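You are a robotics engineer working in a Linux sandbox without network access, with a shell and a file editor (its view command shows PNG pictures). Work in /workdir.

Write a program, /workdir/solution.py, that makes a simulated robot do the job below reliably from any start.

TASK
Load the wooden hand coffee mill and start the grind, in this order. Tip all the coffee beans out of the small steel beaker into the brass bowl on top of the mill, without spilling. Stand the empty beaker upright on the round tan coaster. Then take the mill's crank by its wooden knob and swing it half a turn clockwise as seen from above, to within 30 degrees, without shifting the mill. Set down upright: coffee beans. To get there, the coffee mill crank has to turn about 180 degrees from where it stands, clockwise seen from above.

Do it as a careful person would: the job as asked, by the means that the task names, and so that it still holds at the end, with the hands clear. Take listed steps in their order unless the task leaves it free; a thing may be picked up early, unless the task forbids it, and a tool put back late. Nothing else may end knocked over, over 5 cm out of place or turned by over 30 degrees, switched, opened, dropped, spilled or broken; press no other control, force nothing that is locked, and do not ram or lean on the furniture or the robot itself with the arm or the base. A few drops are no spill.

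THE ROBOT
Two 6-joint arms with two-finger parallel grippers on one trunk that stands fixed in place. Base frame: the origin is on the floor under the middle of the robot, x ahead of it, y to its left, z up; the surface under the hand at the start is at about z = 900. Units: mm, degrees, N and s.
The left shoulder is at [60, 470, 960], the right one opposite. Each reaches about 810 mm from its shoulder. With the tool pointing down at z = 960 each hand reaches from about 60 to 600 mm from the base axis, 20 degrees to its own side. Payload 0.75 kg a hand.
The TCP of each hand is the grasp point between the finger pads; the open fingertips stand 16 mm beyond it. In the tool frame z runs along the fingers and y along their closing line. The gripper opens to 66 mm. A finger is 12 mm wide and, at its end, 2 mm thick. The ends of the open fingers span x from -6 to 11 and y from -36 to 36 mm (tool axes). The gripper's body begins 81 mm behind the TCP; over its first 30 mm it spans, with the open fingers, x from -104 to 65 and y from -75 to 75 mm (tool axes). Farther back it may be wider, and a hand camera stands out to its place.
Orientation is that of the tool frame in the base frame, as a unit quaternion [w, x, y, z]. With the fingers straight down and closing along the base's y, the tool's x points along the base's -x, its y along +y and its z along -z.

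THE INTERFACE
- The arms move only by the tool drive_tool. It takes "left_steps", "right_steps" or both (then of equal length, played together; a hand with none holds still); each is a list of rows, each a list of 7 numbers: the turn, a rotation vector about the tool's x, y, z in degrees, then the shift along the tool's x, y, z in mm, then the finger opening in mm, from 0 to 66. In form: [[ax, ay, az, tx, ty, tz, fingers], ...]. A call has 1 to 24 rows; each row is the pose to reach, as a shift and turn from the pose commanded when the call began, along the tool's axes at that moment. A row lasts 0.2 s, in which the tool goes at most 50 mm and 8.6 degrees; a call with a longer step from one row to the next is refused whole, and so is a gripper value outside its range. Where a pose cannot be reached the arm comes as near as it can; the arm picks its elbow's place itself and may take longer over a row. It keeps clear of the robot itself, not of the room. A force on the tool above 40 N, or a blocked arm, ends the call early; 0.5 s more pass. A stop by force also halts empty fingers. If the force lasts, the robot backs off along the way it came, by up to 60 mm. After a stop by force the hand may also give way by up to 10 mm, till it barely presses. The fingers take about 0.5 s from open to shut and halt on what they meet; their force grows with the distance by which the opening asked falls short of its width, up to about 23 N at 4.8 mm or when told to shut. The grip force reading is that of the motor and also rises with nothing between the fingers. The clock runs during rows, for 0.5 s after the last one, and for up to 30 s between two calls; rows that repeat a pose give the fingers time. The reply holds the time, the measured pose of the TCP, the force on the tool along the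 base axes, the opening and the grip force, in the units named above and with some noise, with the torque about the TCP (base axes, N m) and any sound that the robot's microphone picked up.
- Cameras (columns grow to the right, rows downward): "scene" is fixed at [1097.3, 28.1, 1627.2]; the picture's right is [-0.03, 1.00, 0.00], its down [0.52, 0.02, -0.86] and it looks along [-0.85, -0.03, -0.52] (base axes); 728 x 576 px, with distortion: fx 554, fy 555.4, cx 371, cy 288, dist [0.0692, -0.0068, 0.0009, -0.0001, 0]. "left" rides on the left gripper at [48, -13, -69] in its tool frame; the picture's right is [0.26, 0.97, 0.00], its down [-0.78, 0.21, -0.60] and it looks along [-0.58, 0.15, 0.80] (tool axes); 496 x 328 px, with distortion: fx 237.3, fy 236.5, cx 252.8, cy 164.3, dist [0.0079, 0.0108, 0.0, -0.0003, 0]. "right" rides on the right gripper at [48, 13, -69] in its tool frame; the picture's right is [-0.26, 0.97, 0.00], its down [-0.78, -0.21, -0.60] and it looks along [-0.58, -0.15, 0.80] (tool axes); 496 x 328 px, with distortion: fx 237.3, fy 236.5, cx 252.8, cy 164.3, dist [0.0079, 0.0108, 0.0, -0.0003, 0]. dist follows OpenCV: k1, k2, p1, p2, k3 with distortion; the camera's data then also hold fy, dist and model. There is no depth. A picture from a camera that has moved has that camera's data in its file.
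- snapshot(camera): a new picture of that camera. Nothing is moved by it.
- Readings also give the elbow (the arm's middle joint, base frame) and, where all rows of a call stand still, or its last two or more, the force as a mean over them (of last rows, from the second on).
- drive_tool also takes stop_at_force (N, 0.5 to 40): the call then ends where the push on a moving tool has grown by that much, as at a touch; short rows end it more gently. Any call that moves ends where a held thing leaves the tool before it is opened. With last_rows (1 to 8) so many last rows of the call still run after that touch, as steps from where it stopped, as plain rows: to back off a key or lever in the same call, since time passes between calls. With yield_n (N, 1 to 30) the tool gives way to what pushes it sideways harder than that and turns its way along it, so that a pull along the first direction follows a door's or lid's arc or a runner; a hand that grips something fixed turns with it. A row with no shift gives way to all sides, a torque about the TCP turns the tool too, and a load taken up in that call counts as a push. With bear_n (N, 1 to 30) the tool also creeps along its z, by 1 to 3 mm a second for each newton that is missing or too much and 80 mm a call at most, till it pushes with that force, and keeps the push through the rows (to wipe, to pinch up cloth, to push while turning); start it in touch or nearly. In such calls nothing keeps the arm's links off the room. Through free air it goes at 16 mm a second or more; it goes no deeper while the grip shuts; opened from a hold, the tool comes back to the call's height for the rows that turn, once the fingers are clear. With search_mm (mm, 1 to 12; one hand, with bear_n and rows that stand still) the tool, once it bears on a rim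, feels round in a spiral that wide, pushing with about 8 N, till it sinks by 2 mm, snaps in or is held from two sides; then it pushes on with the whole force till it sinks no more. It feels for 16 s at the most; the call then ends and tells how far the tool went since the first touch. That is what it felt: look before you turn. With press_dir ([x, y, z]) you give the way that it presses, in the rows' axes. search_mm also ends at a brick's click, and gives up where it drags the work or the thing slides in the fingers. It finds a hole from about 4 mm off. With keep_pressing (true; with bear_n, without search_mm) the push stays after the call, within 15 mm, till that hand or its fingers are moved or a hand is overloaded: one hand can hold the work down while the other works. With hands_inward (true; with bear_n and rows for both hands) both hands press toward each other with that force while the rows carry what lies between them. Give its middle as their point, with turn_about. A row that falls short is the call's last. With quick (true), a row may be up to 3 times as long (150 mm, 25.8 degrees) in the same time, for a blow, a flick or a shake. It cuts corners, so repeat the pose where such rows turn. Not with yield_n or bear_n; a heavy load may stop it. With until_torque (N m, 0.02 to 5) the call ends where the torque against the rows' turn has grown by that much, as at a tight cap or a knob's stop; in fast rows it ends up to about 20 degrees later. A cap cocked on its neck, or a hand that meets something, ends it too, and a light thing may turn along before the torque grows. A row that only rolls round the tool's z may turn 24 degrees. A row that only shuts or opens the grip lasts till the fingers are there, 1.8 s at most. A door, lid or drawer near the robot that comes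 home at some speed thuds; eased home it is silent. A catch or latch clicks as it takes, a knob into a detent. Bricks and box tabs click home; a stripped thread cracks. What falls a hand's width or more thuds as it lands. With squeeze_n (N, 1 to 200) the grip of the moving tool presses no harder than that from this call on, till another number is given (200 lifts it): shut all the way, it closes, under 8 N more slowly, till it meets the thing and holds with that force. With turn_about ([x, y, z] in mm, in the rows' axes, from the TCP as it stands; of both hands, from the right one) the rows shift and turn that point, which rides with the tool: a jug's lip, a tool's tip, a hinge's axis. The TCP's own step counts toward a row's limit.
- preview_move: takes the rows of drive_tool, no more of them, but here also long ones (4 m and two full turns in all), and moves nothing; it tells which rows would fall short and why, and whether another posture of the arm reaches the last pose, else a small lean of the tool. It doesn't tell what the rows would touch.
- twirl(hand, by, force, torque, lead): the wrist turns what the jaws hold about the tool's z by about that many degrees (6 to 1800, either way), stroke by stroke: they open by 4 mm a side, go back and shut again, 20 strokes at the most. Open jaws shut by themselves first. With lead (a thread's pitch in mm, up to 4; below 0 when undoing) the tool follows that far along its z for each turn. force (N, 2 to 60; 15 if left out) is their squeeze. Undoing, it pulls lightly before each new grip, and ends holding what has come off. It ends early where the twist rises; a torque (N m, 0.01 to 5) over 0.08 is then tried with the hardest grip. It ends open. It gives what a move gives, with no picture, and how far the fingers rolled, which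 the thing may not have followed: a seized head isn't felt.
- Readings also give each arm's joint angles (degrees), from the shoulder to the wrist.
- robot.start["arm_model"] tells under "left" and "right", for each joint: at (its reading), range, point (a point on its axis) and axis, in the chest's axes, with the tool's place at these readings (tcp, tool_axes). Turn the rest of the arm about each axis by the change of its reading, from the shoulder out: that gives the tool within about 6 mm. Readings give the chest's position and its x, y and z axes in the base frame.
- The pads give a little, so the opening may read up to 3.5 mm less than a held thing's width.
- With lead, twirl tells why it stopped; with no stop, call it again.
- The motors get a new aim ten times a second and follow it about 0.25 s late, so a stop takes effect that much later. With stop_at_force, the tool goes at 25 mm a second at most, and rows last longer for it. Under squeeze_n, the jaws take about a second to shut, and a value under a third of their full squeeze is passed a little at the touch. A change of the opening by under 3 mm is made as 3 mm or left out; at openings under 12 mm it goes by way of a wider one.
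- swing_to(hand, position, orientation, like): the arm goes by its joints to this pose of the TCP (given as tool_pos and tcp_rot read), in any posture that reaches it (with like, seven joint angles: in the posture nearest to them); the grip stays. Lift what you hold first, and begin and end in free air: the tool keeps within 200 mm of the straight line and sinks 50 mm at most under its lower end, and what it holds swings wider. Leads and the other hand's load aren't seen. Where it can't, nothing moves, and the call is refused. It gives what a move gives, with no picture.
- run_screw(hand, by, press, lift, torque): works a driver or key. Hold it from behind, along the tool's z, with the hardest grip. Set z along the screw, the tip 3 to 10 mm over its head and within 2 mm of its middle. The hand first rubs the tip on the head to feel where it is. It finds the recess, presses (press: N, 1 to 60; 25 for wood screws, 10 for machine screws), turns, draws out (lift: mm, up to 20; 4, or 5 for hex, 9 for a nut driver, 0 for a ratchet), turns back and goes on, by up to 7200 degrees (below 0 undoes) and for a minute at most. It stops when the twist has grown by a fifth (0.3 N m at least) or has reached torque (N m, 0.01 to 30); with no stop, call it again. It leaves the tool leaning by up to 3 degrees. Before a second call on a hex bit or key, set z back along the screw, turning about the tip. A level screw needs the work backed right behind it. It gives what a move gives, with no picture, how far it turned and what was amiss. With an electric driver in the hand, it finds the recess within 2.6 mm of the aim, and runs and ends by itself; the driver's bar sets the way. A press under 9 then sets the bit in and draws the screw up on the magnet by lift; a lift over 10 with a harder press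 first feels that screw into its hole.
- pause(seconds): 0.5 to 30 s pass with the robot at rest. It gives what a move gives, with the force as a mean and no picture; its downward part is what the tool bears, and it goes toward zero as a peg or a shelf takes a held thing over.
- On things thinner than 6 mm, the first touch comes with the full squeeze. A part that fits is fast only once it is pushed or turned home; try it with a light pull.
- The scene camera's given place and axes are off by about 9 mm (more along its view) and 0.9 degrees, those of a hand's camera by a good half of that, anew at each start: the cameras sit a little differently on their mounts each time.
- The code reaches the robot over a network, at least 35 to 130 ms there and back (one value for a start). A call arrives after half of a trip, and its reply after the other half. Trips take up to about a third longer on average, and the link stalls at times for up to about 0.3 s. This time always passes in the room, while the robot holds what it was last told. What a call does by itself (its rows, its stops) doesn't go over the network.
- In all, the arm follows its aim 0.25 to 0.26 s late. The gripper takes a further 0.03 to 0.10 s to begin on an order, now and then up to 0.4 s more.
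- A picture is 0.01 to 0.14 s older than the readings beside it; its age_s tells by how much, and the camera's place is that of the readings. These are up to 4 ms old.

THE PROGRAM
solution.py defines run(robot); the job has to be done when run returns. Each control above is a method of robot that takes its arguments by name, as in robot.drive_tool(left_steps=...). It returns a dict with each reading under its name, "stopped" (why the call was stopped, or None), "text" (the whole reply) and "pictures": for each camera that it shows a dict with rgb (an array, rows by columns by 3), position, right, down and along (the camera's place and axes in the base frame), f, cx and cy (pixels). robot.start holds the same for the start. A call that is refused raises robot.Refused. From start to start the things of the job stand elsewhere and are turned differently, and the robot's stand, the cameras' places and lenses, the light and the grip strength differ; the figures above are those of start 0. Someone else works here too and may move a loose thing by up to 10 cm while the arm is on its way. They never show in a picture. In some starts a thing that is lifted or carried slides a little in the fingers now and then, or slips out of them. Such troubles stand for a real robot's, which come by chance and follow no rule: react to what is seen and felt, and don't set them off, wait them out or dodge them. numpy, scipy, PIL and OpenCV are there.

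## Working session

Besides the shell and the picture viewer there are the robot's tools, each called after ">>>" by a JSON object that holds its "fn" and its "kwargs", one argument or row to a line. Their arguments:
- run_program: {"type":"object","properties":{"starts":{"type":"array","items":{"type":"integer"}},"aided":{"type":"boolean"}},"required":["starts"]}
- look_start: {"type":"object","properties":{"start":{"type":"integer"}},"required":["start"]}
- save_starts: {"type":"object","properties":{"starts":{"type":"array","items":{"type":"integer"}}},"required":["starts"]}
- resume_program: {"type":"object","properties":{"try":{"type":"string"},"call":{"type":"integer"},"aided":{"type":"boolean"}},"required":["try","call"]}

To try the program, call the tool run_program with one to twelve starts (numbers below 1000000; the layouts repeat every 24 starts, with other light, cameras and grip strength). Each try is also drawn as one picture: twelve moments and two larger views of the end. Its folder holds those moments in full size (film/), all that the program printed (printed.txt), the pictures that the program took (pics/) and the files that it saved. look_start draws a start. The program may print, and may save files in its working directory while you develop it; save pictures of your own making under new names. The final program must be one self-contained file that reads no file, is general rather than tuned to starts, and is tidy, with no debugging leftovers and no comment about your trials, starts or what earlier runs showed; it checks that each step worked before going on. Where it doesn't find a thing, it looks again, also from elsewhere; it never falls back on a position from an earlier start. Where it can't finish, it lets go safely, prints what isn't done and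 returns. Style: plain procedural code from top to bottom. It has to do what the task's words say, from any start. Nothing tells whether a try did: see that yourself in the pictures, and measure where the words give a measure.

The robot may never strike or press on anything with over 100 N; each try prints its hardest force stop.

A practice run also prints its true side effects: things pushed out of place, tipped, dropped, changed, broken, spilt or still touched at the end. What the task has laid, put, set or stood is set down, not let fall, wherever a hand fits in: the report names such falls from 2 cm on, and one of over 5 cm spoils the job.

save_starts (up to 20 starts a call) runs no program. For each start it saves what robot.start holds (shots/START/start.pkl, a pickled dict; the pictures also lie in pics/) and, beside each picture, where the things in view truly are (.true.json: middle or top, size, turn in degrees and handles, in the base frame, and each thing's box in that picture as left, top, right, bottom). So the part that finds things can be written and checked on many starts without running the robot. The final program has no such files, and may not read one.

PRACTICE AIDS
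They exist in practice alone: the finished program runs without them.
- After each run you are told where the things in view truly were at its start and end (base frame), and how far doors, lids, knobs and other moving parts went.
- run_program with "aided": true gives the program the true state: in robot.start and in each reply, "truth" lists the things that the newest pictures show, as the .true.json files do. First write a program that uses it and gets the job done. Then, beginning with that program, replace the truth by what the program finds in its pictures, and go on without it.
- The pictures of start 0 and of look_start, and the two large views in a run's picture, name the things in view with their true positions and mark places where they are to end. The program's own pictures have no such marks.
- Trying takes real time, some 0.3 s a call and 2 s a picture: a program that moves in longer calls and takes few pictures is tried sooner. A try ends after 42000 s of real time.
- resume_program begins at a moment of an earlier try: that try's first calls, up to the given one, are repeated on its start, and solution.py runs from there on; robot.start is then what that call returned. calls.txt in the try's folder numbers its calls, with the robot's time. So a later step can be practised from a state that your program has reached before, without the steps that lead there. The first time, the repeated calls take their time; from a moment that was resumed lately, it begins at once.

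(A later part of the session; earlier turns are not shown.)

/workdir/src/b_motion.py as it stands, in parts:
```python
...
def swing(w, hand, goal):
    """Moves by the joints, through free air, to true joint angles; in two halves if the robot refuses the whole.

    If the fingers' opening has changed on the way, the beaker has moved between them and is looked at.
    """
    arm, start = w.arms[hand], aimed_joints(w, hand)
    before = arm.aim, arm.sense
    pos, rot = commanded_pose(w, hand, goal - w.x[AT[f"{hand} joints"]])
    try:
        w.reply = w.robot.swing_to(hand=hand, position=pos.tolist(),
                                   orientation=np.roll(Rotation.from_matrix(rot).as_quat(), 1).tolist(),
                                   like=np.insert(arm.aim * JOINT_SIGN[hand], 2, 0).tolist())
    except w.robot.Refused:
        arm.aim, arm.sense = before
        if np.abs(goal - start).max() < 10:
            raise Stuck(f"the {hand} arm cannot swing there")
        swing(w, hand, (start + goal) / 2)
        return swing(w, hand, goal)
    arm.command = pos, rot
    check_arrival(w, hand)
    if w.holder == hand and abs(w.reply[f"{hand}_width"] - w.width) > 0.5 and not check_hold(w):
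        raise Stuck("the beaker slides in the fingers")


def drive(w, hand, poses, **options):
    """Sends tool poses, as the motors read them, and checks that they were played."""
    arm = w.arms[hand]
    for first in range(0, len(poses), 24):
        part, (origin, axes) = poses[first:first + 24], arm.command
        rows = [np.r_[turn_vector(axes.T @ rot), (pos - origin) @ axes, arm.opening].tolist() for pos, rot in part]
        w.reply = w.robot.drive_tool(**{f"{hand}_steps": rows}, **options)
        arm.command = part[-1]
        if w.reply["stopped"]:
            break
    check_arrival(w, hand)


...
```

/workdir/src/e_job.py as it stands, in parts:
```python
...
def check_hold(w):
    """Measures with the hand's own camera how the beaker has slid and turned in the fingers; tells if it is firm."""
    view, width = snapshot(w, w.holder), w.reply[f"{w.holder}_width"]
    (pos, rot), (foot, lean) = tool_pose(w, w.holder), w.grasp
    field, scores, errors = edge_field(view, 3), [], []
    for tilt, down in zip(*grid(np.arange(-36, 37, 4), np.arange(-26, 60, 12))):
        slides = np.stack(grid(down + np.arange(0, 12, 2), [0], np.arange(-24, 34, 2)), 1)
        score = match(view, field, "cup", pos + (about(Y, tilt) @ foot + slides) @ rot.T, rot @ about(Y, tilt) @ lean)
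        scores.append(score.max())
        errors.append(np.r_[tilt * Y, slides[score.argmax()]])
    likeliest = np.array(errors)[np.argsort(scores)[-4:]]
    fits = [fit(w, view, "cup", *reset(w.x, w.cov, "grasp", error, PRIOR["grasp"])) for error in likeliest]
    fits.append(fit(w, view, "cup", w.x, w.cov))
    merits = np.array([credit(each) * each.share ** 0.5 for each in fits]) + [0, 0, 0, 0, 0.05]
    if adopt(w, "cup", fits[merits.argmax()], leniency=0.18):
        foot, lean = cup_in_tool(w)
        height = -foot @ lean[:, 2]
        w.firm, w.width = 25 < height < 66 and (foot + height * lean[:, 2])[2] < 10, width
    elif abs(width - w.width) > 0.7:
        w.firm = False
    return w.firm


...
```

>>> {"fn": "run_program", "kwargs": {
  "starts": [124,125,126,127,128,129,130,131,132,133,134,135]
}}

```text
start 124: the program ran to its end; ended at 261 s after 161 calls; force stops 0; side effects: none; picture: runs/035_start124/film.png
truly, at the start (base frame, mm): coffee bean cup middle [327.0, -223.0, 943.0], turned 170.0 degrees; coffee mill middle [411.0, -54.0, 992.0], turned 68.0 degrees; coaster middle [374.0, 183.0, 903.0], turned -138.0 degrees; coffee mill crank middle [459.0, -28.0, 1113.0], turned to 40.0 degrees (shut 0.0, open 360.0); egg cup middle [330.0, -551.0, 924.0], turned 90.0 degrees; water jug middle [581.0, -392.0, 975.0], turned -100.0 degrees; wooden spoon middle [560.0, -640.0, 908.0], turned -87.0 degrees; kitchen scale middle [655.0, 400.0, 909.0], turned -90.0 degrees
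truly, at the end (base frame, mm): coffee bean cup middle [375.0, 185.0, 950.0], turned -121.0 degrees; coffee mill middle [411.0, -54.0, 992.0], turned 68.0 degrees; coaster middle [374.0, 183.0, 904.0], turned -138.0 degrees; coffee mill crank middle [365.0, -83.0, 1114.0], turned to 216.6 degrees (shut 0.0, open 360.0); egg cup middle [330.0, -551.0, 924.0], turned 90.0 degrees; water jug middle [581.0, -392.0, 975.0], turned -100.0 degrees; kitchen scale tare button middle [569.0, 345.0, 919.0], slid to -0.0 (shut 0.0, open 2.0); wooden spoon middle [560.0, -640.0, 908.0], turned -87.0 degrees; kitchen scale middle [655.0, 400.0, 909.0], turned -90.0 degrees
truly, parts that move: coffee mill crank turns from 0 (shut) to 360 (open) degrees: 40 at the start, 40 to 216.6 on the way, 216.6 at the end; kitchen scale tare button slides from 0 (shut) to 2 (open) mm: -0 at the start, -0 to -0 on the way, -0 at the end
Done: the beans are in the mill, the beaker stands on the coaster and the crank is turned.

start 125: the program ran to its end; ended at 251 s after 148 calls; force stops 0; side effects: none; picture: runs/035_start125/film.png
truly, at the start (base frame, mm): coffee bean cup middle [479.0, -284.0, 943.0], turned -25.0 degrees; coffee mill middle [413.0, -29.0, 992.0], turned 64.0 degrees; coaster middle [358.0, 194.0, 903.0], turned -167.0 degrees; coffee mill crank middle [463.0, -7.0, 1113.0], turned to 40.0 degrees (shut 0.0, open 360.0); egg cup middle [380.0, -622.0, 924.0], turned 90.0 degrees; water jug middle [631.0, -442.0, 975.0], turned -100.0 degrees; kitchen scale tare button middle [619.0, 295.0, 919.0], slid to -0.0 (shut 0.0, open 2.0)
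truly, at the end (base frame, mm): coffee bean cup middle [355.0, 196.0, 950.0], turned -2.0 degrees; coffee mill middle [413.0, -29.0, 992.0], turned 64.0 degrees; coaster middle [358.0, 194.0, 904.0], turned -167.0 degrees; coffee mill crank middle [365.0, -55.0, 1114.0], turned to 214.7 degrees (shut 0.0, open 360.0); egg cup middle [380.0, -622.0, 924.0], turned 90.0 degrees; water jug middle [631.0, -442.0, 975.0], turned -100.0 degrees; kitchen scale tare button middle [619.0, 295.0, 919.0], slid to -0.0 (shut 0.0, open 2.0)
truly, parts that move: coffee mill crank turns from 0 (shut) to 360 (open) degrees: 40 at the start, 40 to 214.7 on the way, 214.7 at the end; kitchen scale tare button slides from 0 (shut) to 2 (open) mm: -0 at the start, -0 to -0 on the way, -0 at the end
Done: the beans are in the mill, the beaker stands on the coaster and the crank is turned.

start 126: the program ran to its end; ended at 243 s after 144 calls; force stops 0; side effects: bean cup was dropped, not set down; picture: runs/035_start126/film.png
truly, at the start (base frame, mm): coffee bean cup middle [306.0, -332.0, 943.0], turned -32.0 degrees; coffee mill middle [450.0, -64.0, 992.0], turned 84.0 degrees; coaster middle [292.0, 65.0, 903.0], turned -100.0 degrees; coffee mill crank middle [490.0, -26.0, 1113.0], turned to 40.0 degrees (shut 0.0, open 360.0); egg cup middle [330.0, -609.0, 924.0], turned 90.0 degrees; water jug middle [581.0, -442.0, 975.0], turned -100.0 degrees; wooden spoon middle [560.0, -690.0, 908.0], turned -87.0 degrees
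truly, at the end (base frame, mm): coffee bean cup middle [281.0, 65.0, 950.0], turned 82.0 degrees; coffee mill middle [450.0, -64.0, 992.0], turned 83.0 degrees; coaster middle [292.0, 65.0, 904.0], turned -100.0 degrees; coffee mill crank middle [416.0, -106.0, 1114.0], turned to 212.9 degrees (shut 0.0, open 360.0); egg cup middle [330.0, -609.0, 924.0], turned 90.0 degrees; water jug middle [581.0, -442.0, 975.0], turned -100.0 degrees; wooden spoon middle [560.0, -690.0, 908.0], turned -87.0 degrees
truly, parts that move: coffee mill crank turns from 0 (shut) to 360 (open) degrees: 40 at the start, 40 to 212.9 on the way, 212.9 at the end; kitchen scale tare button slides from 0 (shut) to 2 (open) mm: -0 at the start, -0 to -0 on the way, -0 at the end
Done: the beans are in the mill, the beaker stands on the coaster and the crank is turned.

start 127: the program ran to its end; ended at 255 s after 151 calls; force stops 0; side effects: none; picture: runs/035_start127/film.png
truly, at the start (base frame, mm): coffee bean cup middle [534.0, -281.0, 943.0], turned 163.0 degrees; coffee mill middle [480.0, -87.0, 992.0], turned 107.0 degrees; coaster middle [377.0, 112.0, 903.0], turned 61.0 degrees; coffee mill crank middle [502.0, -37.0, 1113.0], turned to 40.0 degrees (shut 0.0, open 360.0); egg cup middle [380.0, -606.0, 924.0], turned 90.0 degrees; water jug middle [631.0, -442.0, 975.0], turned -100.0 degrees; kitchen scale tare button middle [619.0, 295.0, 919.0], slid to -0.0 (shut 0.0, open 2.0)
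truly, at the end (base frame, mm): coffee bean cup middle [378.0, 115.0, 950.0], turned 154.0 degrees; coffee mill middle [480.0, -87.0, 992.0], turned 107.0 degrees; coaster middle [377.0, 112.0, 904.0], turned 61.0 degrees; coffee mill crank middle [460.0, -138.0, 1114.0], turned to 218.1 degrees (shut 0.0, open 360.0); egg cup middle [380.0, -606.0, 924.0], turned 90.0 degrees; water jug middle [631.0, -442.0, 975.0], turned -100.0 degrees; kitchen scale tare button middle [619.0, 295.0, 919.0], slid to -0.0 (shut 0.0, open 2.0)
truly, parts that move: coffee mill crank turns from 0 (shut) to 360 (open) degrees: 40 at the start, 40 to 218.1 on the way, 218.1 at the end; kitchen scale tare button slides from 0 (shut) to 2 (open) mm: -0 at the start, -0 to -0 on the way, -0 at the end
Done: the beans are in the mill, the beaker stands on the coaster and the crank is turned.

start 128: the program ran to its end; ended at 250 s after 151 calls; force stops 0; side effects: none; picture: runs/035_start128/film.png
truly, at the start (base frame, mm): coffee bean cup middle [393.0, -405.0, 943.0], turned 150.0 degrees; coffee mill middle [476.0, -131.0, 992.0], turned 102.0 degrees; coaster middle [410.0, 50.0, 903.0], turned 40.0 degrees; coffee mill crank middle [502.0, -83.0, 1113.0], turned to 40.0 degrees (shut 0.0, open 360.0); egg cup middle [330.0, -697.0, 924.0], turned 90.0 degrees; water jug middle [581.0, -442.0, 975.0], turned -100.0 degrees; wooden spoon middle [560.0, -690.0, 908.0], turned -87.0 degrees; coffee grounds box middle [492.0, -128.0, 940.0], turned 102.0 degrees; kitchen scale middle [655.0, 350.0, 909.0], turned -90.0 degrees
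truly, at the end (base frame, mm): coffee bean cup middle [411.0, 52.0, 950.0], turned -134.0 degrees; coffee mill middle [476.0, -131.0, 992.0], turned 102.0 degrees; coaster middle [410.0, 50.0, 904.0], turned 40.0 degrees; coffee mill crank middle [453.0, -180.0, 1114.0], turned to 216.9 degrees (shut 0.0, open 360.0); egg cup middle [330.0, -697.0, 924.0], turned 90.0 degrees; water jug middle [581.0, -442.0, 975.0], turned -100.0 degrees; wooden spoon middle [560.0, -690.0, 908.0], turned -87.0 degrees; coffee grounds box middle [492.0, -128.0, 940.0], turned 102.0 degrees; kitchen scale middle [655.0, 350.0, 909.0], turned -90.0 degrees
truly, parts that move: coffee mill crank turns from 0 (shut) to 360 (open) degrees: 40 at the start, 40 to 216.9 on the way, 216.9 at the end; kitchen scale tare button slides from 0 (shut) to 2 (open) mm: -0 at the start, -0 to -0 on the way, -0 at the end; soda maker button slides from 0 (shut) to 12 (open) mm: -0 at the start, -0 to -0 on the way, -0 at the end
Done: the beans are in the mill, the beaker stands on the coaster and the crank is turned.

start 129: the program ran to its end; ended at 359 s after 226 calls; force stops 0; side effects: none; picture: runs/035_start129/film.png
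truly, at the start (base frame, mm): coffee bean cup middle [492.0, -229.0, 943.0], turned 179.0 degrees; coffee mill middle [503.0, 7.0, 992.0], turned 71.0 degrees; coaster middle [500.0, 177.0, 903.0], turned 128.0 degrees; coffee mill crank middle [550.0, 35.0, 1113.0], turned to 40.0 degrees (shut 0.0, open 360.0); egg cup middle [380.0, -518.0, 924.0], turned 90.0 degrees; kitchen scale tare button middle [619.0, 445.0, 919.0], slid to -0.0 (shut 0.0, open 2.0); wooden spoon middle [610.0, -540.0, 908.0], turned -87.0 degrees; water jug middle [631.0, -292.0, 975.0], turned -100.0 degrees
truly, at the end (base frame, mm): coffee bean cup middle [500.0, 176.0, 950.0], turned 170.0 degrees; coffee mill middle [503.0, 7.0, 992.0], turned 71.0 degrees; coaster middle [500.0, 177.0, 904.0], turned 128.0 degrees; coffee mill crank middle [459.0, -25.0, 1114.0], turned to 215.7 degrees (shut 0.0, open 360.0); egg cup middle [380.0, -518.0, 924.0], turned 90.0 degrees; kitchen scale tare button middle [619.0, 445.0, 919.0], slid to -0.0 (shut 0.0, open 2.0); wooden spoon middle [610.0, -540.0, 908.0], turned -87.0 degrees; water jug middle [631.0, -292.0, 975.0], turned -100.0 degrees
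truly, parts that move: coffee mill crank turns from 0 (shut) to 360 (open) degrees: 40 at the start, 40 to 215.7 on the way, 215.7 at the end; kitchen scale tare button slides from 0 (shut) to 2 (open) mm: -0 at the start, -0 to -0 on the way, -0 at the end; soda maker button slides from 0 (shut) to 12 (open) mm: -0 at the start, -0 to -0 on the way, -0 at the end
Done: the beans are in the mill, the beaker stands on the coaster and the crank is turned.

start 130: the program ran to its end; ended at 329 s after 195 calls; force stops 0; side effects: none; picture: runs/035_start130/film.png
truly, at the start (base frame, mm): coffee bean cup middle [454.0, -337.0, 943.0], turned -59.0 degrees; coffee mill middle [544.0, -64.0, 992.0], turned 80.0 degrees; coaster middle [478.0, 123.0, 903.0], turned -93.0 degrees; coffee mill crank middle [586.0, -29.0, 1113.0], turned to 40.0 degrees (shut 0.0, open 360.0); egg cup middle [380.0, -675.0, 924.0], turned 90.0 degrees; water jug middle [631.0, -442.0, 975.0], turned -100.0 degrees; kitchen scale tare button middle [619.0, 295.0, 919.0], slid to -0.0 (shut 0.0, open 2.0)
truly, at the end (base frame, mm): coffee bean cup middle [479.0, 123.0, 950.0], turned 36.0 degrees; coffee mill middle [544.0, -64.0, 992.0], turned 80.0 degrees; coaster middle [478.0, 123.0, 904.0], turned -93.0 degrees; coffee mill crank middle [503.0, -100.0, 1114.0], turned to 218.3 degrees (shut 0.0, open 360.0); egg cup middle [380.0, -675.0, 924.0], turned 90.0 degrees; water jug middle [631.0, -442.0, 975.0], turned -100.0 degrees; kitchen scale tare button middle [619.0, 295.0, 919.0], slid to -0.0 (shut 0.0, open 2.0)
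truly, parts that move: coffee mill crank turns from 0 (shut) to 360 (open) degrees: 40 at the start, 40 to 218.3 on the way, 218.3 at the end; kitchen scale tare button slides from 0 (shut) to 2 (open) mm: -0 at the start, -0 to -0 on the way, -0 at the end; soda maker button slides from 0 (shut) to 12 (open) mm: -0 at the start, -0 to -0 on the way, -0 at the end
Done: the beans are in the mill, the beaker stands on the coaster and the crank is turned.

start 131: the program ran to its end; ended at 290 s after 176 calls; force stops 0; side effects: none; picture: runs/035_start131/film.png
truly, at the start (base frame, mm): coffee bean cup middle [462.0, -416.0, 943.0], turned 8.0 degrees; coffee mill middle [469.0, -15.0, 992.0], turned 79.0 degrees; coaster middle [291.0, 13.0, 903.0], turned -94.0 degrees; coffee mill crank middle [512.0, 19.0, 1113.0], turned to 40.0 degrees (shut 0.0, open 360.0); egg cup middle [330.0, -640.0, 924.0], turned 90.0 degrees; water jug middle [581.0, -442.0, 975.0], turned -100.0 degrees; kitchen scale tare button middle [569.0, 295.0, 919.0], slid to -0.0 (shut 0.0, open 2.0); wooden spoon middle [560.0, -690.0, 908.0], turned -87.0 degrees
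truly, at the end (base frame, mm): coffee bean cup middle [288.0, 17.0, 950.0], turned 140.0 degrees; coffee mill middle [469.0, -15.0, 992.0], turned 78.0 degrees; coaster middle [291.0, 13.0, 904.0], turned -94.0 degrees; coffee mill crank middle [429.0, -52.0, 1114.0], turned to 216.5 degrees (shut 0.0, open 360.0); egg cup middle [330.0, -640.0, 924.0], turned 90.0 degrees; water jug middle [581.0, -442.0, 975.0], turned -100.0 degrees; kitchen scale tare button middle [569.0, 295.0, 919.0], slid to -0.0 (shut 0.0, open 2.0); wooden spoon middle [560.0, -690.0, 908.0], turned -87.0 degrees; kitchen scale middle [655.0, 350.0, 909.0], turned -90.0 degrees
truly, parts that move: coffee mill crank turns from 0 (shut) to 360 (open) degrees: 40 at the start, 39.8 to 216.5 on the way, 216.5 at the end; kitchen scale tare button slides from 0 (shut) to 2 (open) mm: -0 at the start, -0 to -0 on the way, -0 at the end; soda maker button slides from 0 (shut) to 12 (open) mm: -0 at the start, -0 to -0 on the way, -0 at the end
Done: the beans are in the mill, the beaker stands on the coaster and the crank is turned.

start 132: the program ran to its end; ended at 311 s after 206 calls; force stops 0; side effects: none; picture: runs/035_start132/film.png
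truly, at the start (base frame, mm): coffee bean cup middle [278.0, -285.0, 943.0], turned -168.0 degrees; coffee mill middle [410.0, -45.0, 992.0], turned 99.0 degrees; coaster middle [312.0, 261.0, 903.0], turned 77.0 degrees; coffee mill crank middle [438.0, 2.0, 1113.0], turned to 40.0 degrees (shut 0.0, open 360.0); egg cup middle [270.0, -550.0, 924.0], turned 90.0 degrees; water jug middle [581.0, -442.0, 975.0], turned -100.0 degrees; kitchen scale tare button middle [569.0, 295.0, 919.0], slid to -0.0 (shut 0.0, open 2.0); wooden spoon middle [560.0, -690.0, 908.0], turned -87.0 degrees; kitchen scale middle [655.0, 350.0, 909.0], turned -90.0 degrees
truly, at the end (base frame, mm): coffee bean cup middle [314.0, 262.0, 950.0], turned 178.0 degrees; coffee mill middle [410.0, -45.0, 992.0], turned 99.0 degrees; coaster middle [312.0, 261.0, 904.0], turned 77.0 degrees; coffee mill crank middle [386.0, -94.0, 1114.0], turned to 215.3 degrees (shut 0.0, open 360.0); egg cup middle [270.0, -550.0, 924.0], turned 90.0 degrees; water jug middle [581.0, -442.0, 975.0], turned -100.0 degrees; kitchen scale tare button middle [569.0, 295.0, 919.0], slid to -0.0 (shut 0.0, open 2.0); wooden spoon middle [560.0, -690.0, 908.0], turned -87.0 degrees
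truly, parts that move: coffee mill crank turns from 0 (shut) to 360 (open) degrees: 40 at the start, 40 to 215.3 on the way, 215.3 at the end; kitchen scale tare button slides from 0 (shut) to 2 (open) mm: -0 at the start, -0 to -0 on the way, -0 at the end
Done: the beans are in the mill, the beaker stands on the coaster and the crank is turned.

start 133: the program ran to its end; ended at 325 s after 204 calls; force stops 0; side effects: none; picture: runs/035_start133/film.png
truly, at the start (base frame, mm): coffee bean cup middle [509.0, -310.0, 943.0], turned -32.0 degrees; coffee mill middle [510.0, -64.0, 992.0], turned 70.0 degrees; coaster middle [445.0, 233.0, 903.0], turned -47.0 degrees; coffee mill crank middle [557.0, -37.0, 1113.0], turned to 40.0 degrees (shut 0.0, open 360.0); egg cup middle [380.0, -561.0, 924.0], turned 90.0 degrees; water jug middle [631.0, -492.0, 975.0], turned -100.0 degrees
truly, at the end (base frame, mm): coffee bean cup middle [445.0, 232.0, 950.0], turned 31.0 degrees; coffee mill middle [510.0, -64.0, 992.0], turned 70.0 degrees; coaster middle [445.0, 233.0, 904.0], turned -47.0 degrees; coffee mill crank middle [465.0, -95.0, 1114.0], turned to 215.3 degrees (shut 0.0, open 360.0); egg cup middle [380.0, -561.0, 924.0], turned 90.0 degrees; water jug middle [631.0, -492.0, 975.0], turned -100.0 degrees
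truly, parts that move: coffee mill crank turns from 0 (shut) to 360 (open) degrees: 40 at the start, 40 to 215.3 on the way, 215.3 at the end; kitchen scale tare button slides from 0 (shut) to 2 (open) mm: -0 at the start, -0 to -0 on the way, -0 at the end; soda maker button slides from 0 (shut) to 12 (open) mm: -0 at the start, -0 to -0 on the way, -0 at the end
Done: the beans are in the mill, the beaker stands on the coaster and the crank is turned.

start 134: the program ran to its end; ended at 245 s after 153 calls; force stops 0; side effects: none; picture: runs/035_start134/film.png
truly, at the start (base frame, mm): coffee bean cup middle [330.0, -320.0, 943.0], turned 28.0 degrees; coffee mill middle [409.0, -53.0, 992.0], turned 85.0 degrees; coaster middle [374.0, 132.0, 903.0], turned -3.0 degrees; coffee mill crank middle [448.0, -15.0, 1113.0], turned to 40.0 degrees (shut 0.0, open 360.0); egg cup middle [330.0, -598.0, 924.0], turned 90.0 degrees; water jug middle [581.0, -442.0, 975.0], turned -100.0 degrees; kitchen scale tare button middle [569.0, 295.0, 919.0], slid to -0.0 (shut 0.0, open 2.0); wooden spoon middle [560.0, -690.0, 908.0], turned -87.0 degrees; kitchen scale middle [655.0, 350.0, 909.0], turned -90.0 degrees
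truly, at the end (base frame, mm): coffee bean cup middle [374.0, 134.0, 950.0], turned 99.0 degrees; coffee mill middle [409.0, -53.0, 992.0], turned 85.0 degrees; coaster middle [374.0, 132.0, 904.0], turned -3.0 degrees; coffee mill crank middle [373.0, -94.0, 1114.0], turned to 215.6 degrees (shut 0.0, open 360.0); egg cup middle [330.0, -598.0, 924.0], turned 90.0 degrees; water jug middle [581.0, -442.0, 975.0], turned -100.0 degrees; kitchen scale tare button middle [569.0, 295.0, 919.0], slid to -0.0 (shut 0.0, open 2.0); wooden spoon middle [560.0, -690.0, 908.0], turned -87.0 degrees; kitchen scale middle [655.0, 350.0, 909.0], turned -90.0 degrees
truly, parts that move: coffee mill crank turns from 0 (shut) to 360 (open) degrees: 40 at the start, 40 to 215.6 on the way, 215.6 at the end; kitchen scale tare button slides from 0 (shut) to 2 (open) mm: -0 at the start, -0 to -0 on the way, -0 at the end
Done: the beans are in the mill, the beaker stands on the coaster and the crank is turned.

start 135: the program ran to its end; ended at 276 s after 166 calls; force stops 0; side effects: none; picture: runs/035_start135/film.png
truly, at the start (base frame, mm): coffee bean cup middle [355.0, -347.0, 943.0], turned 48.0 degrees; coffee mill middle [501.0, -37.0, 992.0], turned 72.0 degrees; coaster middle [392.0, 166.0, 903.0], turned 66.0 degrees; coffee mill crank middle [547.0, -8.0, 1113.0], turned to 40.0 degrees (shut 0.0, open 360.0); egg cup middle [380.0, -633.0, 924.0], turned 90.0 degrees; water jug middle [631.0, -392.0, 975.0], turned -100.0 degrees; kitchen scale tare button middle [619.0, 345.0, 919.0], slid to -0.0 (shut 0.0, open 2.0); wooden spoon middle [610.0, -640.0, 908.0], turned -87.0 degrees
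truly, at the end (base frame, mm): coffee bean cup middle [395.0, 166.0, 950.0], turned 16.0 degrees; coffee mill middle [501.0, -37.0, 992.0], turned 72.0 degrees; coaster middle [392.0, 166.0, 904.0], turned 66.0 degrees; coffee mill crank middle [458.0, -70.0, 1114.0], turned to 214.2 degrees (shut 0.0, open 360.0); egg cup middle [380.0, -633.0, 924.0], turned 90.0 degrees; water jug middle [631.0, -392.0, 975.0], turned -100.0 degrees; wooden spoon middle [610.0, -640.0, 908.0], turned -87.0 degrees
truly, parts that move: coffee mill crank turns from 0 (shut) to 360 (open) degrees: 40 at the start, 40 to 214.2 on the way, 214.2 at the end; kitchen scale tare button slides from 0 (shut) to 2 (open) mm: -0 at the start, -0 to -0 on the way, -0 at the end; soda maker button slides from 0 (shut) to 12 (open) mm: -0 at the start, -0 to -0 on the way, -0 at the end
Done: the beans are in the mill, the beaker stands on the coaster and the crank is turned.
```

```bash
cd /workdir && awk '{printf "%s:%s:%s  ", $1,$2,$4} NR%8==0{print ""}' runs/035_start126/calls.txt | sed 's/drive_tool/drive/g; s/snapshot/snap/g; s/swing_to/swing/g'; echo; ls runs/035_start126/pics | grep png | tr '\n' ' '; cat runs/035_start126/printed.txt
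```

```text
1:1.4:pause  2:1.4:snap  3:5.8:pause  4:5.8:snap  5:7.5:pause  6:7.5:snap  7:10.8:swing  8:12.0:swing  
9:13.1:pause  10:13.2:snap  11:17.6:swing  12:19.1:swing  13:20.3:pause  14:20.3:snap  15:22.5:swing  16:24.3:swing  
17:25.3:swing  18:26.5:pause  19:26.6:snap  20:28.6:drive  21:29.7:pause  22:29.8:snap  23:32.0:drive  24:33.6:drive  
25:34.9:drive  26:36.7:drive  27:37.9:pause  28:37.9:snap  29:40.3:swing  30:42.1:swing  31:43.9:swing  32:46.5:swing  
33:47.7:pause  34:47.7:snap  35:50.7:swing  36:51.8:pause  37:51.9:snap  38:57.5:drive  39:58.6:pause  40:58.6:snap  
41:60.5:pause  42:60.5:snap  43:64.5:drive  44:65.7:pause  45:65.7:snap  46:67.5:pause  47:67.5:snap  48:72.0:drive  
49:73.1:pause  50:73.2:snap  51:76.7:drive  52:77.8:pause  53:77.8:snap  54:81.4:drive  55:82.5:pause  56:82.6:snap  
57:86.7:drive  58:87.8:pause  59:87.8:snap  60:93.7:drive  61:96.3:drive  62:97.4:pause  63:97.5:snap  64:102.1:drive  
65:104.3:swing  66:106.0:swing  67:108.6:swing  68:110.1:swing  69:111.3:pause  70:111.3:snap  71:113.0:pause  72:113.0:snap  
73:115.6:swing  74:116.8:pause  75:116.8:snap  76:119.3:swing  77:120.3:drive  78:123.3:drive  79:124.0:drive  80:128.2:drive  
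81:129.8:drive  82:132.7:drive  83:133.9:swing  84:136.5:swing  85:138.6:swing  86:139.7:pause  87:139.8:snap  88:142.3:swing  
89:144.6:swing  90:145.7:pause  91:145.8:snap  92:150.0:swing  93:151.2:pause  94:151.2:snap  95:153.2:drive  96:154.3:pause  
97:154.4:snap  98:156.2:drive  99:160.4:drive  100:165.8:drive  101:167.3:drive  102:169.9:drive  103:171.1:swing  104:173.2:swing  
105:174.3:pause  106:174.4:snap  107:178.3:swing  108:179.5:pause  109:179.5:snap  110:181.3:drive  111:182.5:pause  112:182.6:snap  
113:184.4:drive  114:188.6:drive  115:194.0:drive  116:195.5:drive  117:198.1:drive  118:199.3:swing  119:201.4:swing  120:202.5:pause  
121:202.6:snap  122:206.2:swing  123:207.5:swing  124:208.6:pause  125:208.7:snap  126:210.4:drive  127:211.6:pause  128:211.6:snap  
129:213.5:drive  130:217.8:drive  131:223.2:drive  132:224.8:drive  133:227.4:drive  134:228.7:swing  135:230.9:swing  136:232.1:pause  
137:232.1:snap  138:234.3:swing  139:236.9:swing  140:239.0:swing  141:240.1:pause  142:240.2:snap  143:242.7:swing  
000_left.png 000_right.png 000_scene.png 002_scene.png 004_scene.png 006_scene.png 011_left.png 016_right.png 022_right.png 026_right.png 033_right.png 042_right.png 046_left.png 050_right.png 052_left.png 056_right.png 058_left.png 062_right.png 066_right.png 069_right.png 073_right.png 078_left.png 087_right.png 089_right.png 093_left.png 108_left.png 112_right.png 116_right.png 119_right.png 130_right.png 134_right.png 137_right.png 147_right.png 152_right.png 155_right.png 166_right.png 171_left.png Done: the beans are in the mill, the beaker stands on the coaster and the crank is turned.
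```

View /workdir/runs/035_start126/film.png

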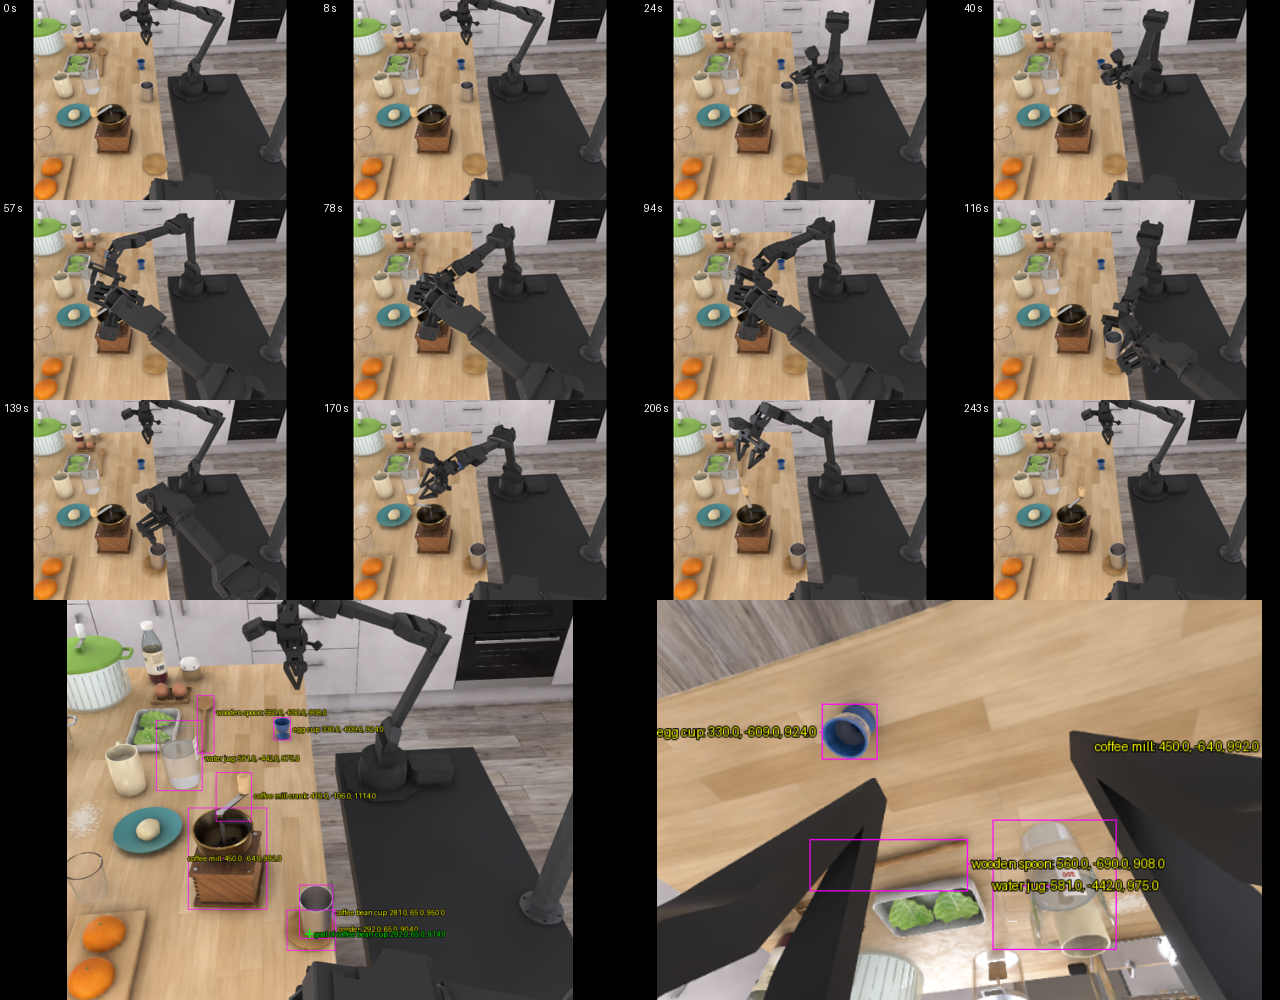

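```bash
cd /workdir && grep -n "def set_down" -A 75 src/e_job.py && sed -n 70,90p runs/035_start126/calls.txt
```

```text
65:def set_down(w, foot):
66-    """Brings the held beaker upright over a place, lowers it until it stands, lets go and draws the hand back."""
67-    hand, axis = w.holder, thing_pose(w, "cup")[1][:, 2]
68-    rot = about(unit(np.cross(axis, Z)), np.degrees(np.arccos(min(axis[2], 1)))) @ tool_pose(w, hand)[1]
69-    pos = foot - rot @ cup_in_tool(w)[0]
70-    height = max(tool_pose(w, hand)[0][2] - pos[2], 20)
71-    glide(w, hand, (pos + height * Z)[None], rot, mm=8)
72-    held_up = 0
73-    while held_up < (4 if height < 8 else 8):
74-        if height < -22:
75-            raise Stuck("the beaker finds no ground")
76-        step = np.clip(height - 7, 3, 12)
77-        height -= step
78-        shift(w, hand, -step * Z, mm=max(step / 2, 2))
79-        held_up = read_pose(w.reply, hand)[0][2] - forward(hand, w.arms[hand].aim)[0][2]
80-    shift(w, hand, (held_up - 2) * Z, mm=2)
81-    place = thing_pose(w, "cup")[0]
82-    set_fingers(w, hand, OPEN)
83-    w.holder = None
84-    w.x, w.cov = reset(w.x, w.cov, "cup", [place[0], place[1], foot[2] - TABLE, 0], [3, 3, 0.5, 0])
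85-    shift(w, hand, -70 * rot[:, 2], mm=8)
86-
87-
88-def close_in(w, hand, rot):
89-    """Lines the open fingers up with the beaker and, once they are seen to be in line, brings them round it."""
90-    for _ in range(5):
91-        if not sight(w, hand, snapshot(w, hand), "cup", 20):
92-            break
93-        foot, axes = thing_pose(w, "cup")
94-        line = corner_path(foot + GRIP_HEIGHT * axes[:, 2], rot)[0][2:6]
95-        if np.linalg.norm(line[0] - forward(hand, aimed_joints(w, hand))[0]) < 4:
96-            glide(w, hand, line[1:], rot, mm=8)
97-            return True
98-        glide(w, hand, line[:1], rot, mm=8)
99-    return False
100-
101-
102-def seize(w, plan):
103-    """Shuts the fingers on the beaker as planned; tells whether they hold it, and draws them back if not."""
104-    hand = plan.hand
105-    if plan.merit < -20:
106-        raise Stuck(f"the beaker is out of the {hand} hand's reach")
107-    travel(w, hand, plan.path[0])
108-    if close_in(w, hand, plan.rot):
109-        w.width = set_fingers(w, hand, 0, squeeze_n=200)
110-        if abs(w.width - GRIP_WIDTH) < 4:
111-            (pos, rot), (foot, axes) = tool_pose(w, hand), thing_pose(w, "cup")
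112-            held, lean = (foot - pos) @ rot, rot.T @ axes
113-            w.holder, w.firm, w.grasp = hand, True, (held - Y * (held + GRIP_HEIGHT * lean[:, 2])[1], lean)
114-            w.x, w.cov = reset(w.x, w.cov, "grasp", 0, PRIOR["grasp"])
115-            return True
116-        set_fingers(w, hand, OPEN)
117-    follow(w, hand, plan.path[:1], mm=10)
118-    return False
119-
120-
121-def pick_cup(w, hand):
122-    """Takes the beaker by its sides and lifts it; if it slides in the fingers, stands it down and takes it anew."""
123-    for _ in range(8):
124-        observe(w, inspect(w, hand, "cup", 55, 240), "mill")
125-        foot = thing_pose(w, "cup")[0]
126-        if seize(w, plan_grip(w, hand, foot)):
127-            shift(w, hand, 20 * Z, mm=6)
128-            shift(w, hand, 35 * Z, mm=10)
129-            if check_hold(w):
130-                return
131-            set_down(w, foot)
132-    raise Stuck("the beaker cannot be picked up")
133-
134-
135-def take_cup(w):
136-    """Gets the beaker into the hand that reaches it best, unless one holds it already."""
137-    if not w.holder:
138-        foot = thing_pose(w, "cup")[0]
139-        merits = [plan_grip(w, each, foot).merit - 0.03 * np.linalg.norm(foot - SHOULDER[each]) for each in HANDS]
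140-        hand = HANDS[np.argmax(merits)]
70 111.3 s snapshot
71 113.0 s pause
72 113.0 s snapshot
73 115.6 s swing_to
74 116.8 s pause
75 116.8 s snapshot
76 119.3 s swing_to
77 120.3 s drive_tool
78 123.3 s drive_tool
79 124.0 s drive_tool
80 128.2 s drive_tool
81 129.8 s drive_tool
82 132.7 s drive_tool
83 133.9 s swing_to
84 136.5 s swing_to
85 138.6 s swing_to
86 139.7 s pause
87 139.8 s snapshot
88 142.3 s swing_to
89 144.6 s swing_to
90 145.7 s pause
```

```bash
cd /workdir && cat src/b_motion.py
```

```text
# ---------------------------------------------------------------- moving

def friction_lag(hand, q, sense):
    """How far each joint stays above its command, by the way it last moved (sense from -1 to 1)."""
    reach = np.linalg.norm((forward(hand, q)[3] - SHOULDER[hand])[:2])
    rising = np.array([-0.12, -0.33 + 0.0014 * reach, -0.05, -0.3, -0.2, -0.3])
    falling = np.array([0.12, 0.2 + 0.005 * reach, 0.9, 0.3, 0.6, 0.3])
    return (rising * (1 + sense) + falling * (1 - sense)) / 2


def commanded_pose(w, hand, aim):
    """The pose to ask for so that the joints come to read `aim`."""
    arm = w.arms[hand]
    arm.sense = np.clip(arm.sense + (aim - arm.aim) / 0.12, -1, 1)
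    arm.aim = aim
    return forward(hand, aim - friction_lag(hand, aim, arm.sense))[:2]


def check_arrival(w, hand):
    """Raises if the move ended early, which leaves the joints free of friction, or if the beaker is lost."""
    arm, q = w.arms[hand], read_joints(w.reply, hand)
    if abs(q[3] - arm.aim[3]) > 20:
        # With the wrist nearly straight, the robot chooses the forearm's roll itself.
        arm.aim = np.r_[arm.aim[:3], q[3:]]
    if w.reply["stopped"]:
        arm.aim, arm.sense = q, np.zeros(6)
        arm.command = commanded_pose(w, hand, arm.aim)
        raise Stopped(w.reply["stopped"])
    if np.linalg.norm(read_pose(w.reply, hand)[0] - forward(hand, arm.aim)[0]) > 45:
        raise Stuck(f"the {hand} arm fell short")
    if w.holder == hand and arm.opening < OPEN and not holds_cup(w, hand):
        raise Stuck("the beaker slipped from the fingers")


def swing(w, hand, goal):
    """Moves by the joints, through free air, to true joint angles; in two halves if the robot refuses the whole.

    If the fingers' opening has changed on the way, the beaker has moved between them and is looked at.
    """
    arm, start = w.arms[hand], aimed_joints(w, hand)
    before = arm.aim, arm.sense
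    pos, rot = commanded_pose(w, hand, goal - w.x[AT[f"{hand} joints"]])
    try:
        w.reply = w.robot.swing_to(hand=hand, position=pos.tolist(),
                                   orientation=np.roll(Rotation.from_matrix(rot).as_quat(), 1).tolist(),
                                   like=np.insert(arm.aim * JOINT_SIGN[hand], 2, 0).tolist())
    except w.robot.Refused:
        arm.aim, arm.sense = before
        if np.abs(goal - start).max() < 10:
            raise Stuck(f"the {hand} arm cannot swing there")
        swing(w, hand, (start + goal) / 2)
        return swing(w, hand, goal)
    arm.command = pos, rot
    check_arrival(w, hand)
    if w.holder == hand and abs(w.reply[f"{hand}_width"] - w.width) > 0.5 and not check_hold(w):
        raise Stuck("the beaker slides in the fingers")


def drive(w, hand, poses, **options):
    """Sends tool poses, as the motors read them, and checks that they were played."""
    arm = w.arms[hand]
    for first in range(0, len(poses), 24):
        part, (origin, axes) = poses[first:first + 24], arm.command
        rows = [np.r_[turn_vector(axes.T @ rot), (pos - origin) @ axes, arm.opening].tolist() for pos, rot in part]
        w.reply = w.robot.drive_tool(**{f"{hand}_steps": rows}, **options)
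        arm.command = part[-1]
        if w.reply["stopped"]:
            break
    check_arrival(w, hand)


def follow(w, hand, path, mm=22.0, degrees=5.0):
    """Moves through true joint angles, by at most so much in a row, allowing for the joints' errors and friction."""
    arm, poses = w.arms[hand], []
    for goal in path - w.x[AT[f"{hand} joints"]]:
        pos, rot, _, _ = forward(hand, np.linspace(arm.aim, goal, 9))
        rows = 8 * max(np.linalg.norm(np.diff(pos, axis=0), axis=1).max() / mm,
                       np.linalg.norm(turn_vector(inverse(rot[:-1]) @ rot[1:]), axis=1).max() / degrees,
                       np.abs(goal - arm.aim).max() / 80)
        poses += [commanded_pose(w, hand, q) for q in np.linspace(arm.aim, goal, int(rows) + 2)[1:]]
    drive(w, hand, poses)


def aimed_joints(w, hand):
    return w.arms[hand].aim + w.x[AT[f"{hand} joints"]]


def glide(w, hand, pos, rot, **speed):
    """Moves the tool through true poses."""
    path = joint_path(hand, pos, np.broadcast_to(rot, pos.shape + (3,)), aimed_joints(w, hand))
    if np.isnan(path).any():
        raise Stuck(f"the {hand} arm cannot reach")
    follow(w, hand, path, **speed)


def shift(w, hand, offset, **speed):
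    """Moves the tool along a straight line."""
    pos, rot, _, _ = forward(hand, aimed_joints(w, hand))
    steps = int(np.linalg.norm(offset) / 12) + 2
    glide(w, hand, np.linspace(pos, pos + offset, steps)[1:], rot, **speed)


def set_fingers(w, hand, opening, **options):
    w.arms[hand].opening = opening
    drive(w, hand, [w.arms[hand].command] * 4, **options)
    return w.reply[f"{hand}_width"]


def detours(hand, q):
    """A posture itself, and the same raised, drawn back toward the shoulder and turned to point away from it."""
    pos, rot, _, _ = forward(hand, q)
    up, back, straighten = grid([0, 50, 120, 200, 280], [0, 70, 160], [0, 1])
    outward = unit((pos - SHOULDER[hand]) * [1, 1, 0])
    shifted = pos + up[:, None] * Z - back[:, None] * outward
    turned = about(Z, straighten * wrap(azimuth(outward) - azimuth(rot[:, 2]))) @ rot
    options = joint_path(hand, shifted[1:, None], turned[1:, None], q)[:, 0]
    return np.vstack([q, options[~np.isnan(options).any(1)]])


def leg_cost(w, hand, start, end, least):
    """The cost of straight legs in joint space: their length, more near things, endless under the least clearance."""
    start, end = np.broadcast_arrays(start, end)
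    q = np.moveaxis(np.linspace(start, end, 18), 0, -2)
    gap = clearance(w, hand, q)
    pos, rot, _, _ = forward(hand, q)
    step = np.linalg.norm(np.diff(pos, axis=-2), axis=-1) + np.abs(end - start).sum(-1, keepdims=True) / 30
    cost = (step * (1 + (np.maximum(50 - np.minimum(gap[..., 1:], gap[..., :-1]), 0) / 12) ** 2)).sum(-1)
    allowed = gap.min(-1) > least
    if w.holder == hand:
        upright = (rot @ cup_in_tool(w)[1])[..., 2, 2].min(-1)
        allowed &= (upright > np.interp(thing_pose(w, "cup")[1][2, 2], [0.65, 0.9], [0.15, 0.8])) | w.emptied
        cost += 1500 * (1 - upright)
    return np.where(allowed, cost, np.inf)


def travel(w, hand, goal):
    """Moves to a posture by the cheapest way that keeps clear of everything; slowly if the beaker is loosely held."""
    start = aimed_joints(w, hand)
    if np.abs(goal - start).max() < 0.5:
        return
    least = min(12, clearance(w, hand, np.array([start, goal])).min() - 3)
    if w.holder != hand and leg_cost(w, hand, start, goal, 45) < np.inf:
        path = [goal]
    else:
        first, last = detours(hand, start), detours(hand, goal)
        cost = (leg_cost(w, hand, start, first, least)[:, None] + leg_cost(w, hand, last, goal, least)
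                + np.array([leg_cost(w, hand, q, last, least) for q in first]))
        if np.isinf(cost.min()):
            raise Stuck(f"the {hand} arm finds no free way")
        i, j = np.unravel_index(cost.argmin(), cost.shape)
        path = [first[i]] * int(i > 0) + [last[j]] * int(j > 0) + [goal]
    if w.holder == hand and not w.firm:
        return follow(w, hand, np.array(path), mm=8, degrees=2.5)
    for q in path:
        swing(w, hand, q)


def awkwardness(q):
    """A penalty for joint paths of shape (n, steps, 6) with fast, cramped, stretched or folded joints."""
    q = np.nan_to_num(q)
    haste = np.maximum(np.abs(np.diff(q, axis=-2)).max((-1, -2), initial=0) - 12, 0)
    straight_wrist = np.maximum(15 - np.abs(q[..., 4]).min(-1), 0)
    cramped = np.maximum(12 - np.minimum(q - JOINT_LOW, JOINT_HIGH - q).min((-1, -2)), 0)
    stretched = np.interp(q[..., 2].min(-1), [24, 36, 50], [30, 6, 0])
    folded = np.maximum(q[..., 2].max(-1) - 146, 0)
    return 0.6 * haste + 0.3 * straight_wrist + 0.3 * cramped + stretched + folded


def path_merit(w, hand, q, enough, skip=()):
    """Rates joint paths by their clearance, up to `enough`, and by their ease."""
    return np.minimum(clearance(w, hand, q, skip).min(-1), enough) - awkwardness(q)
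```

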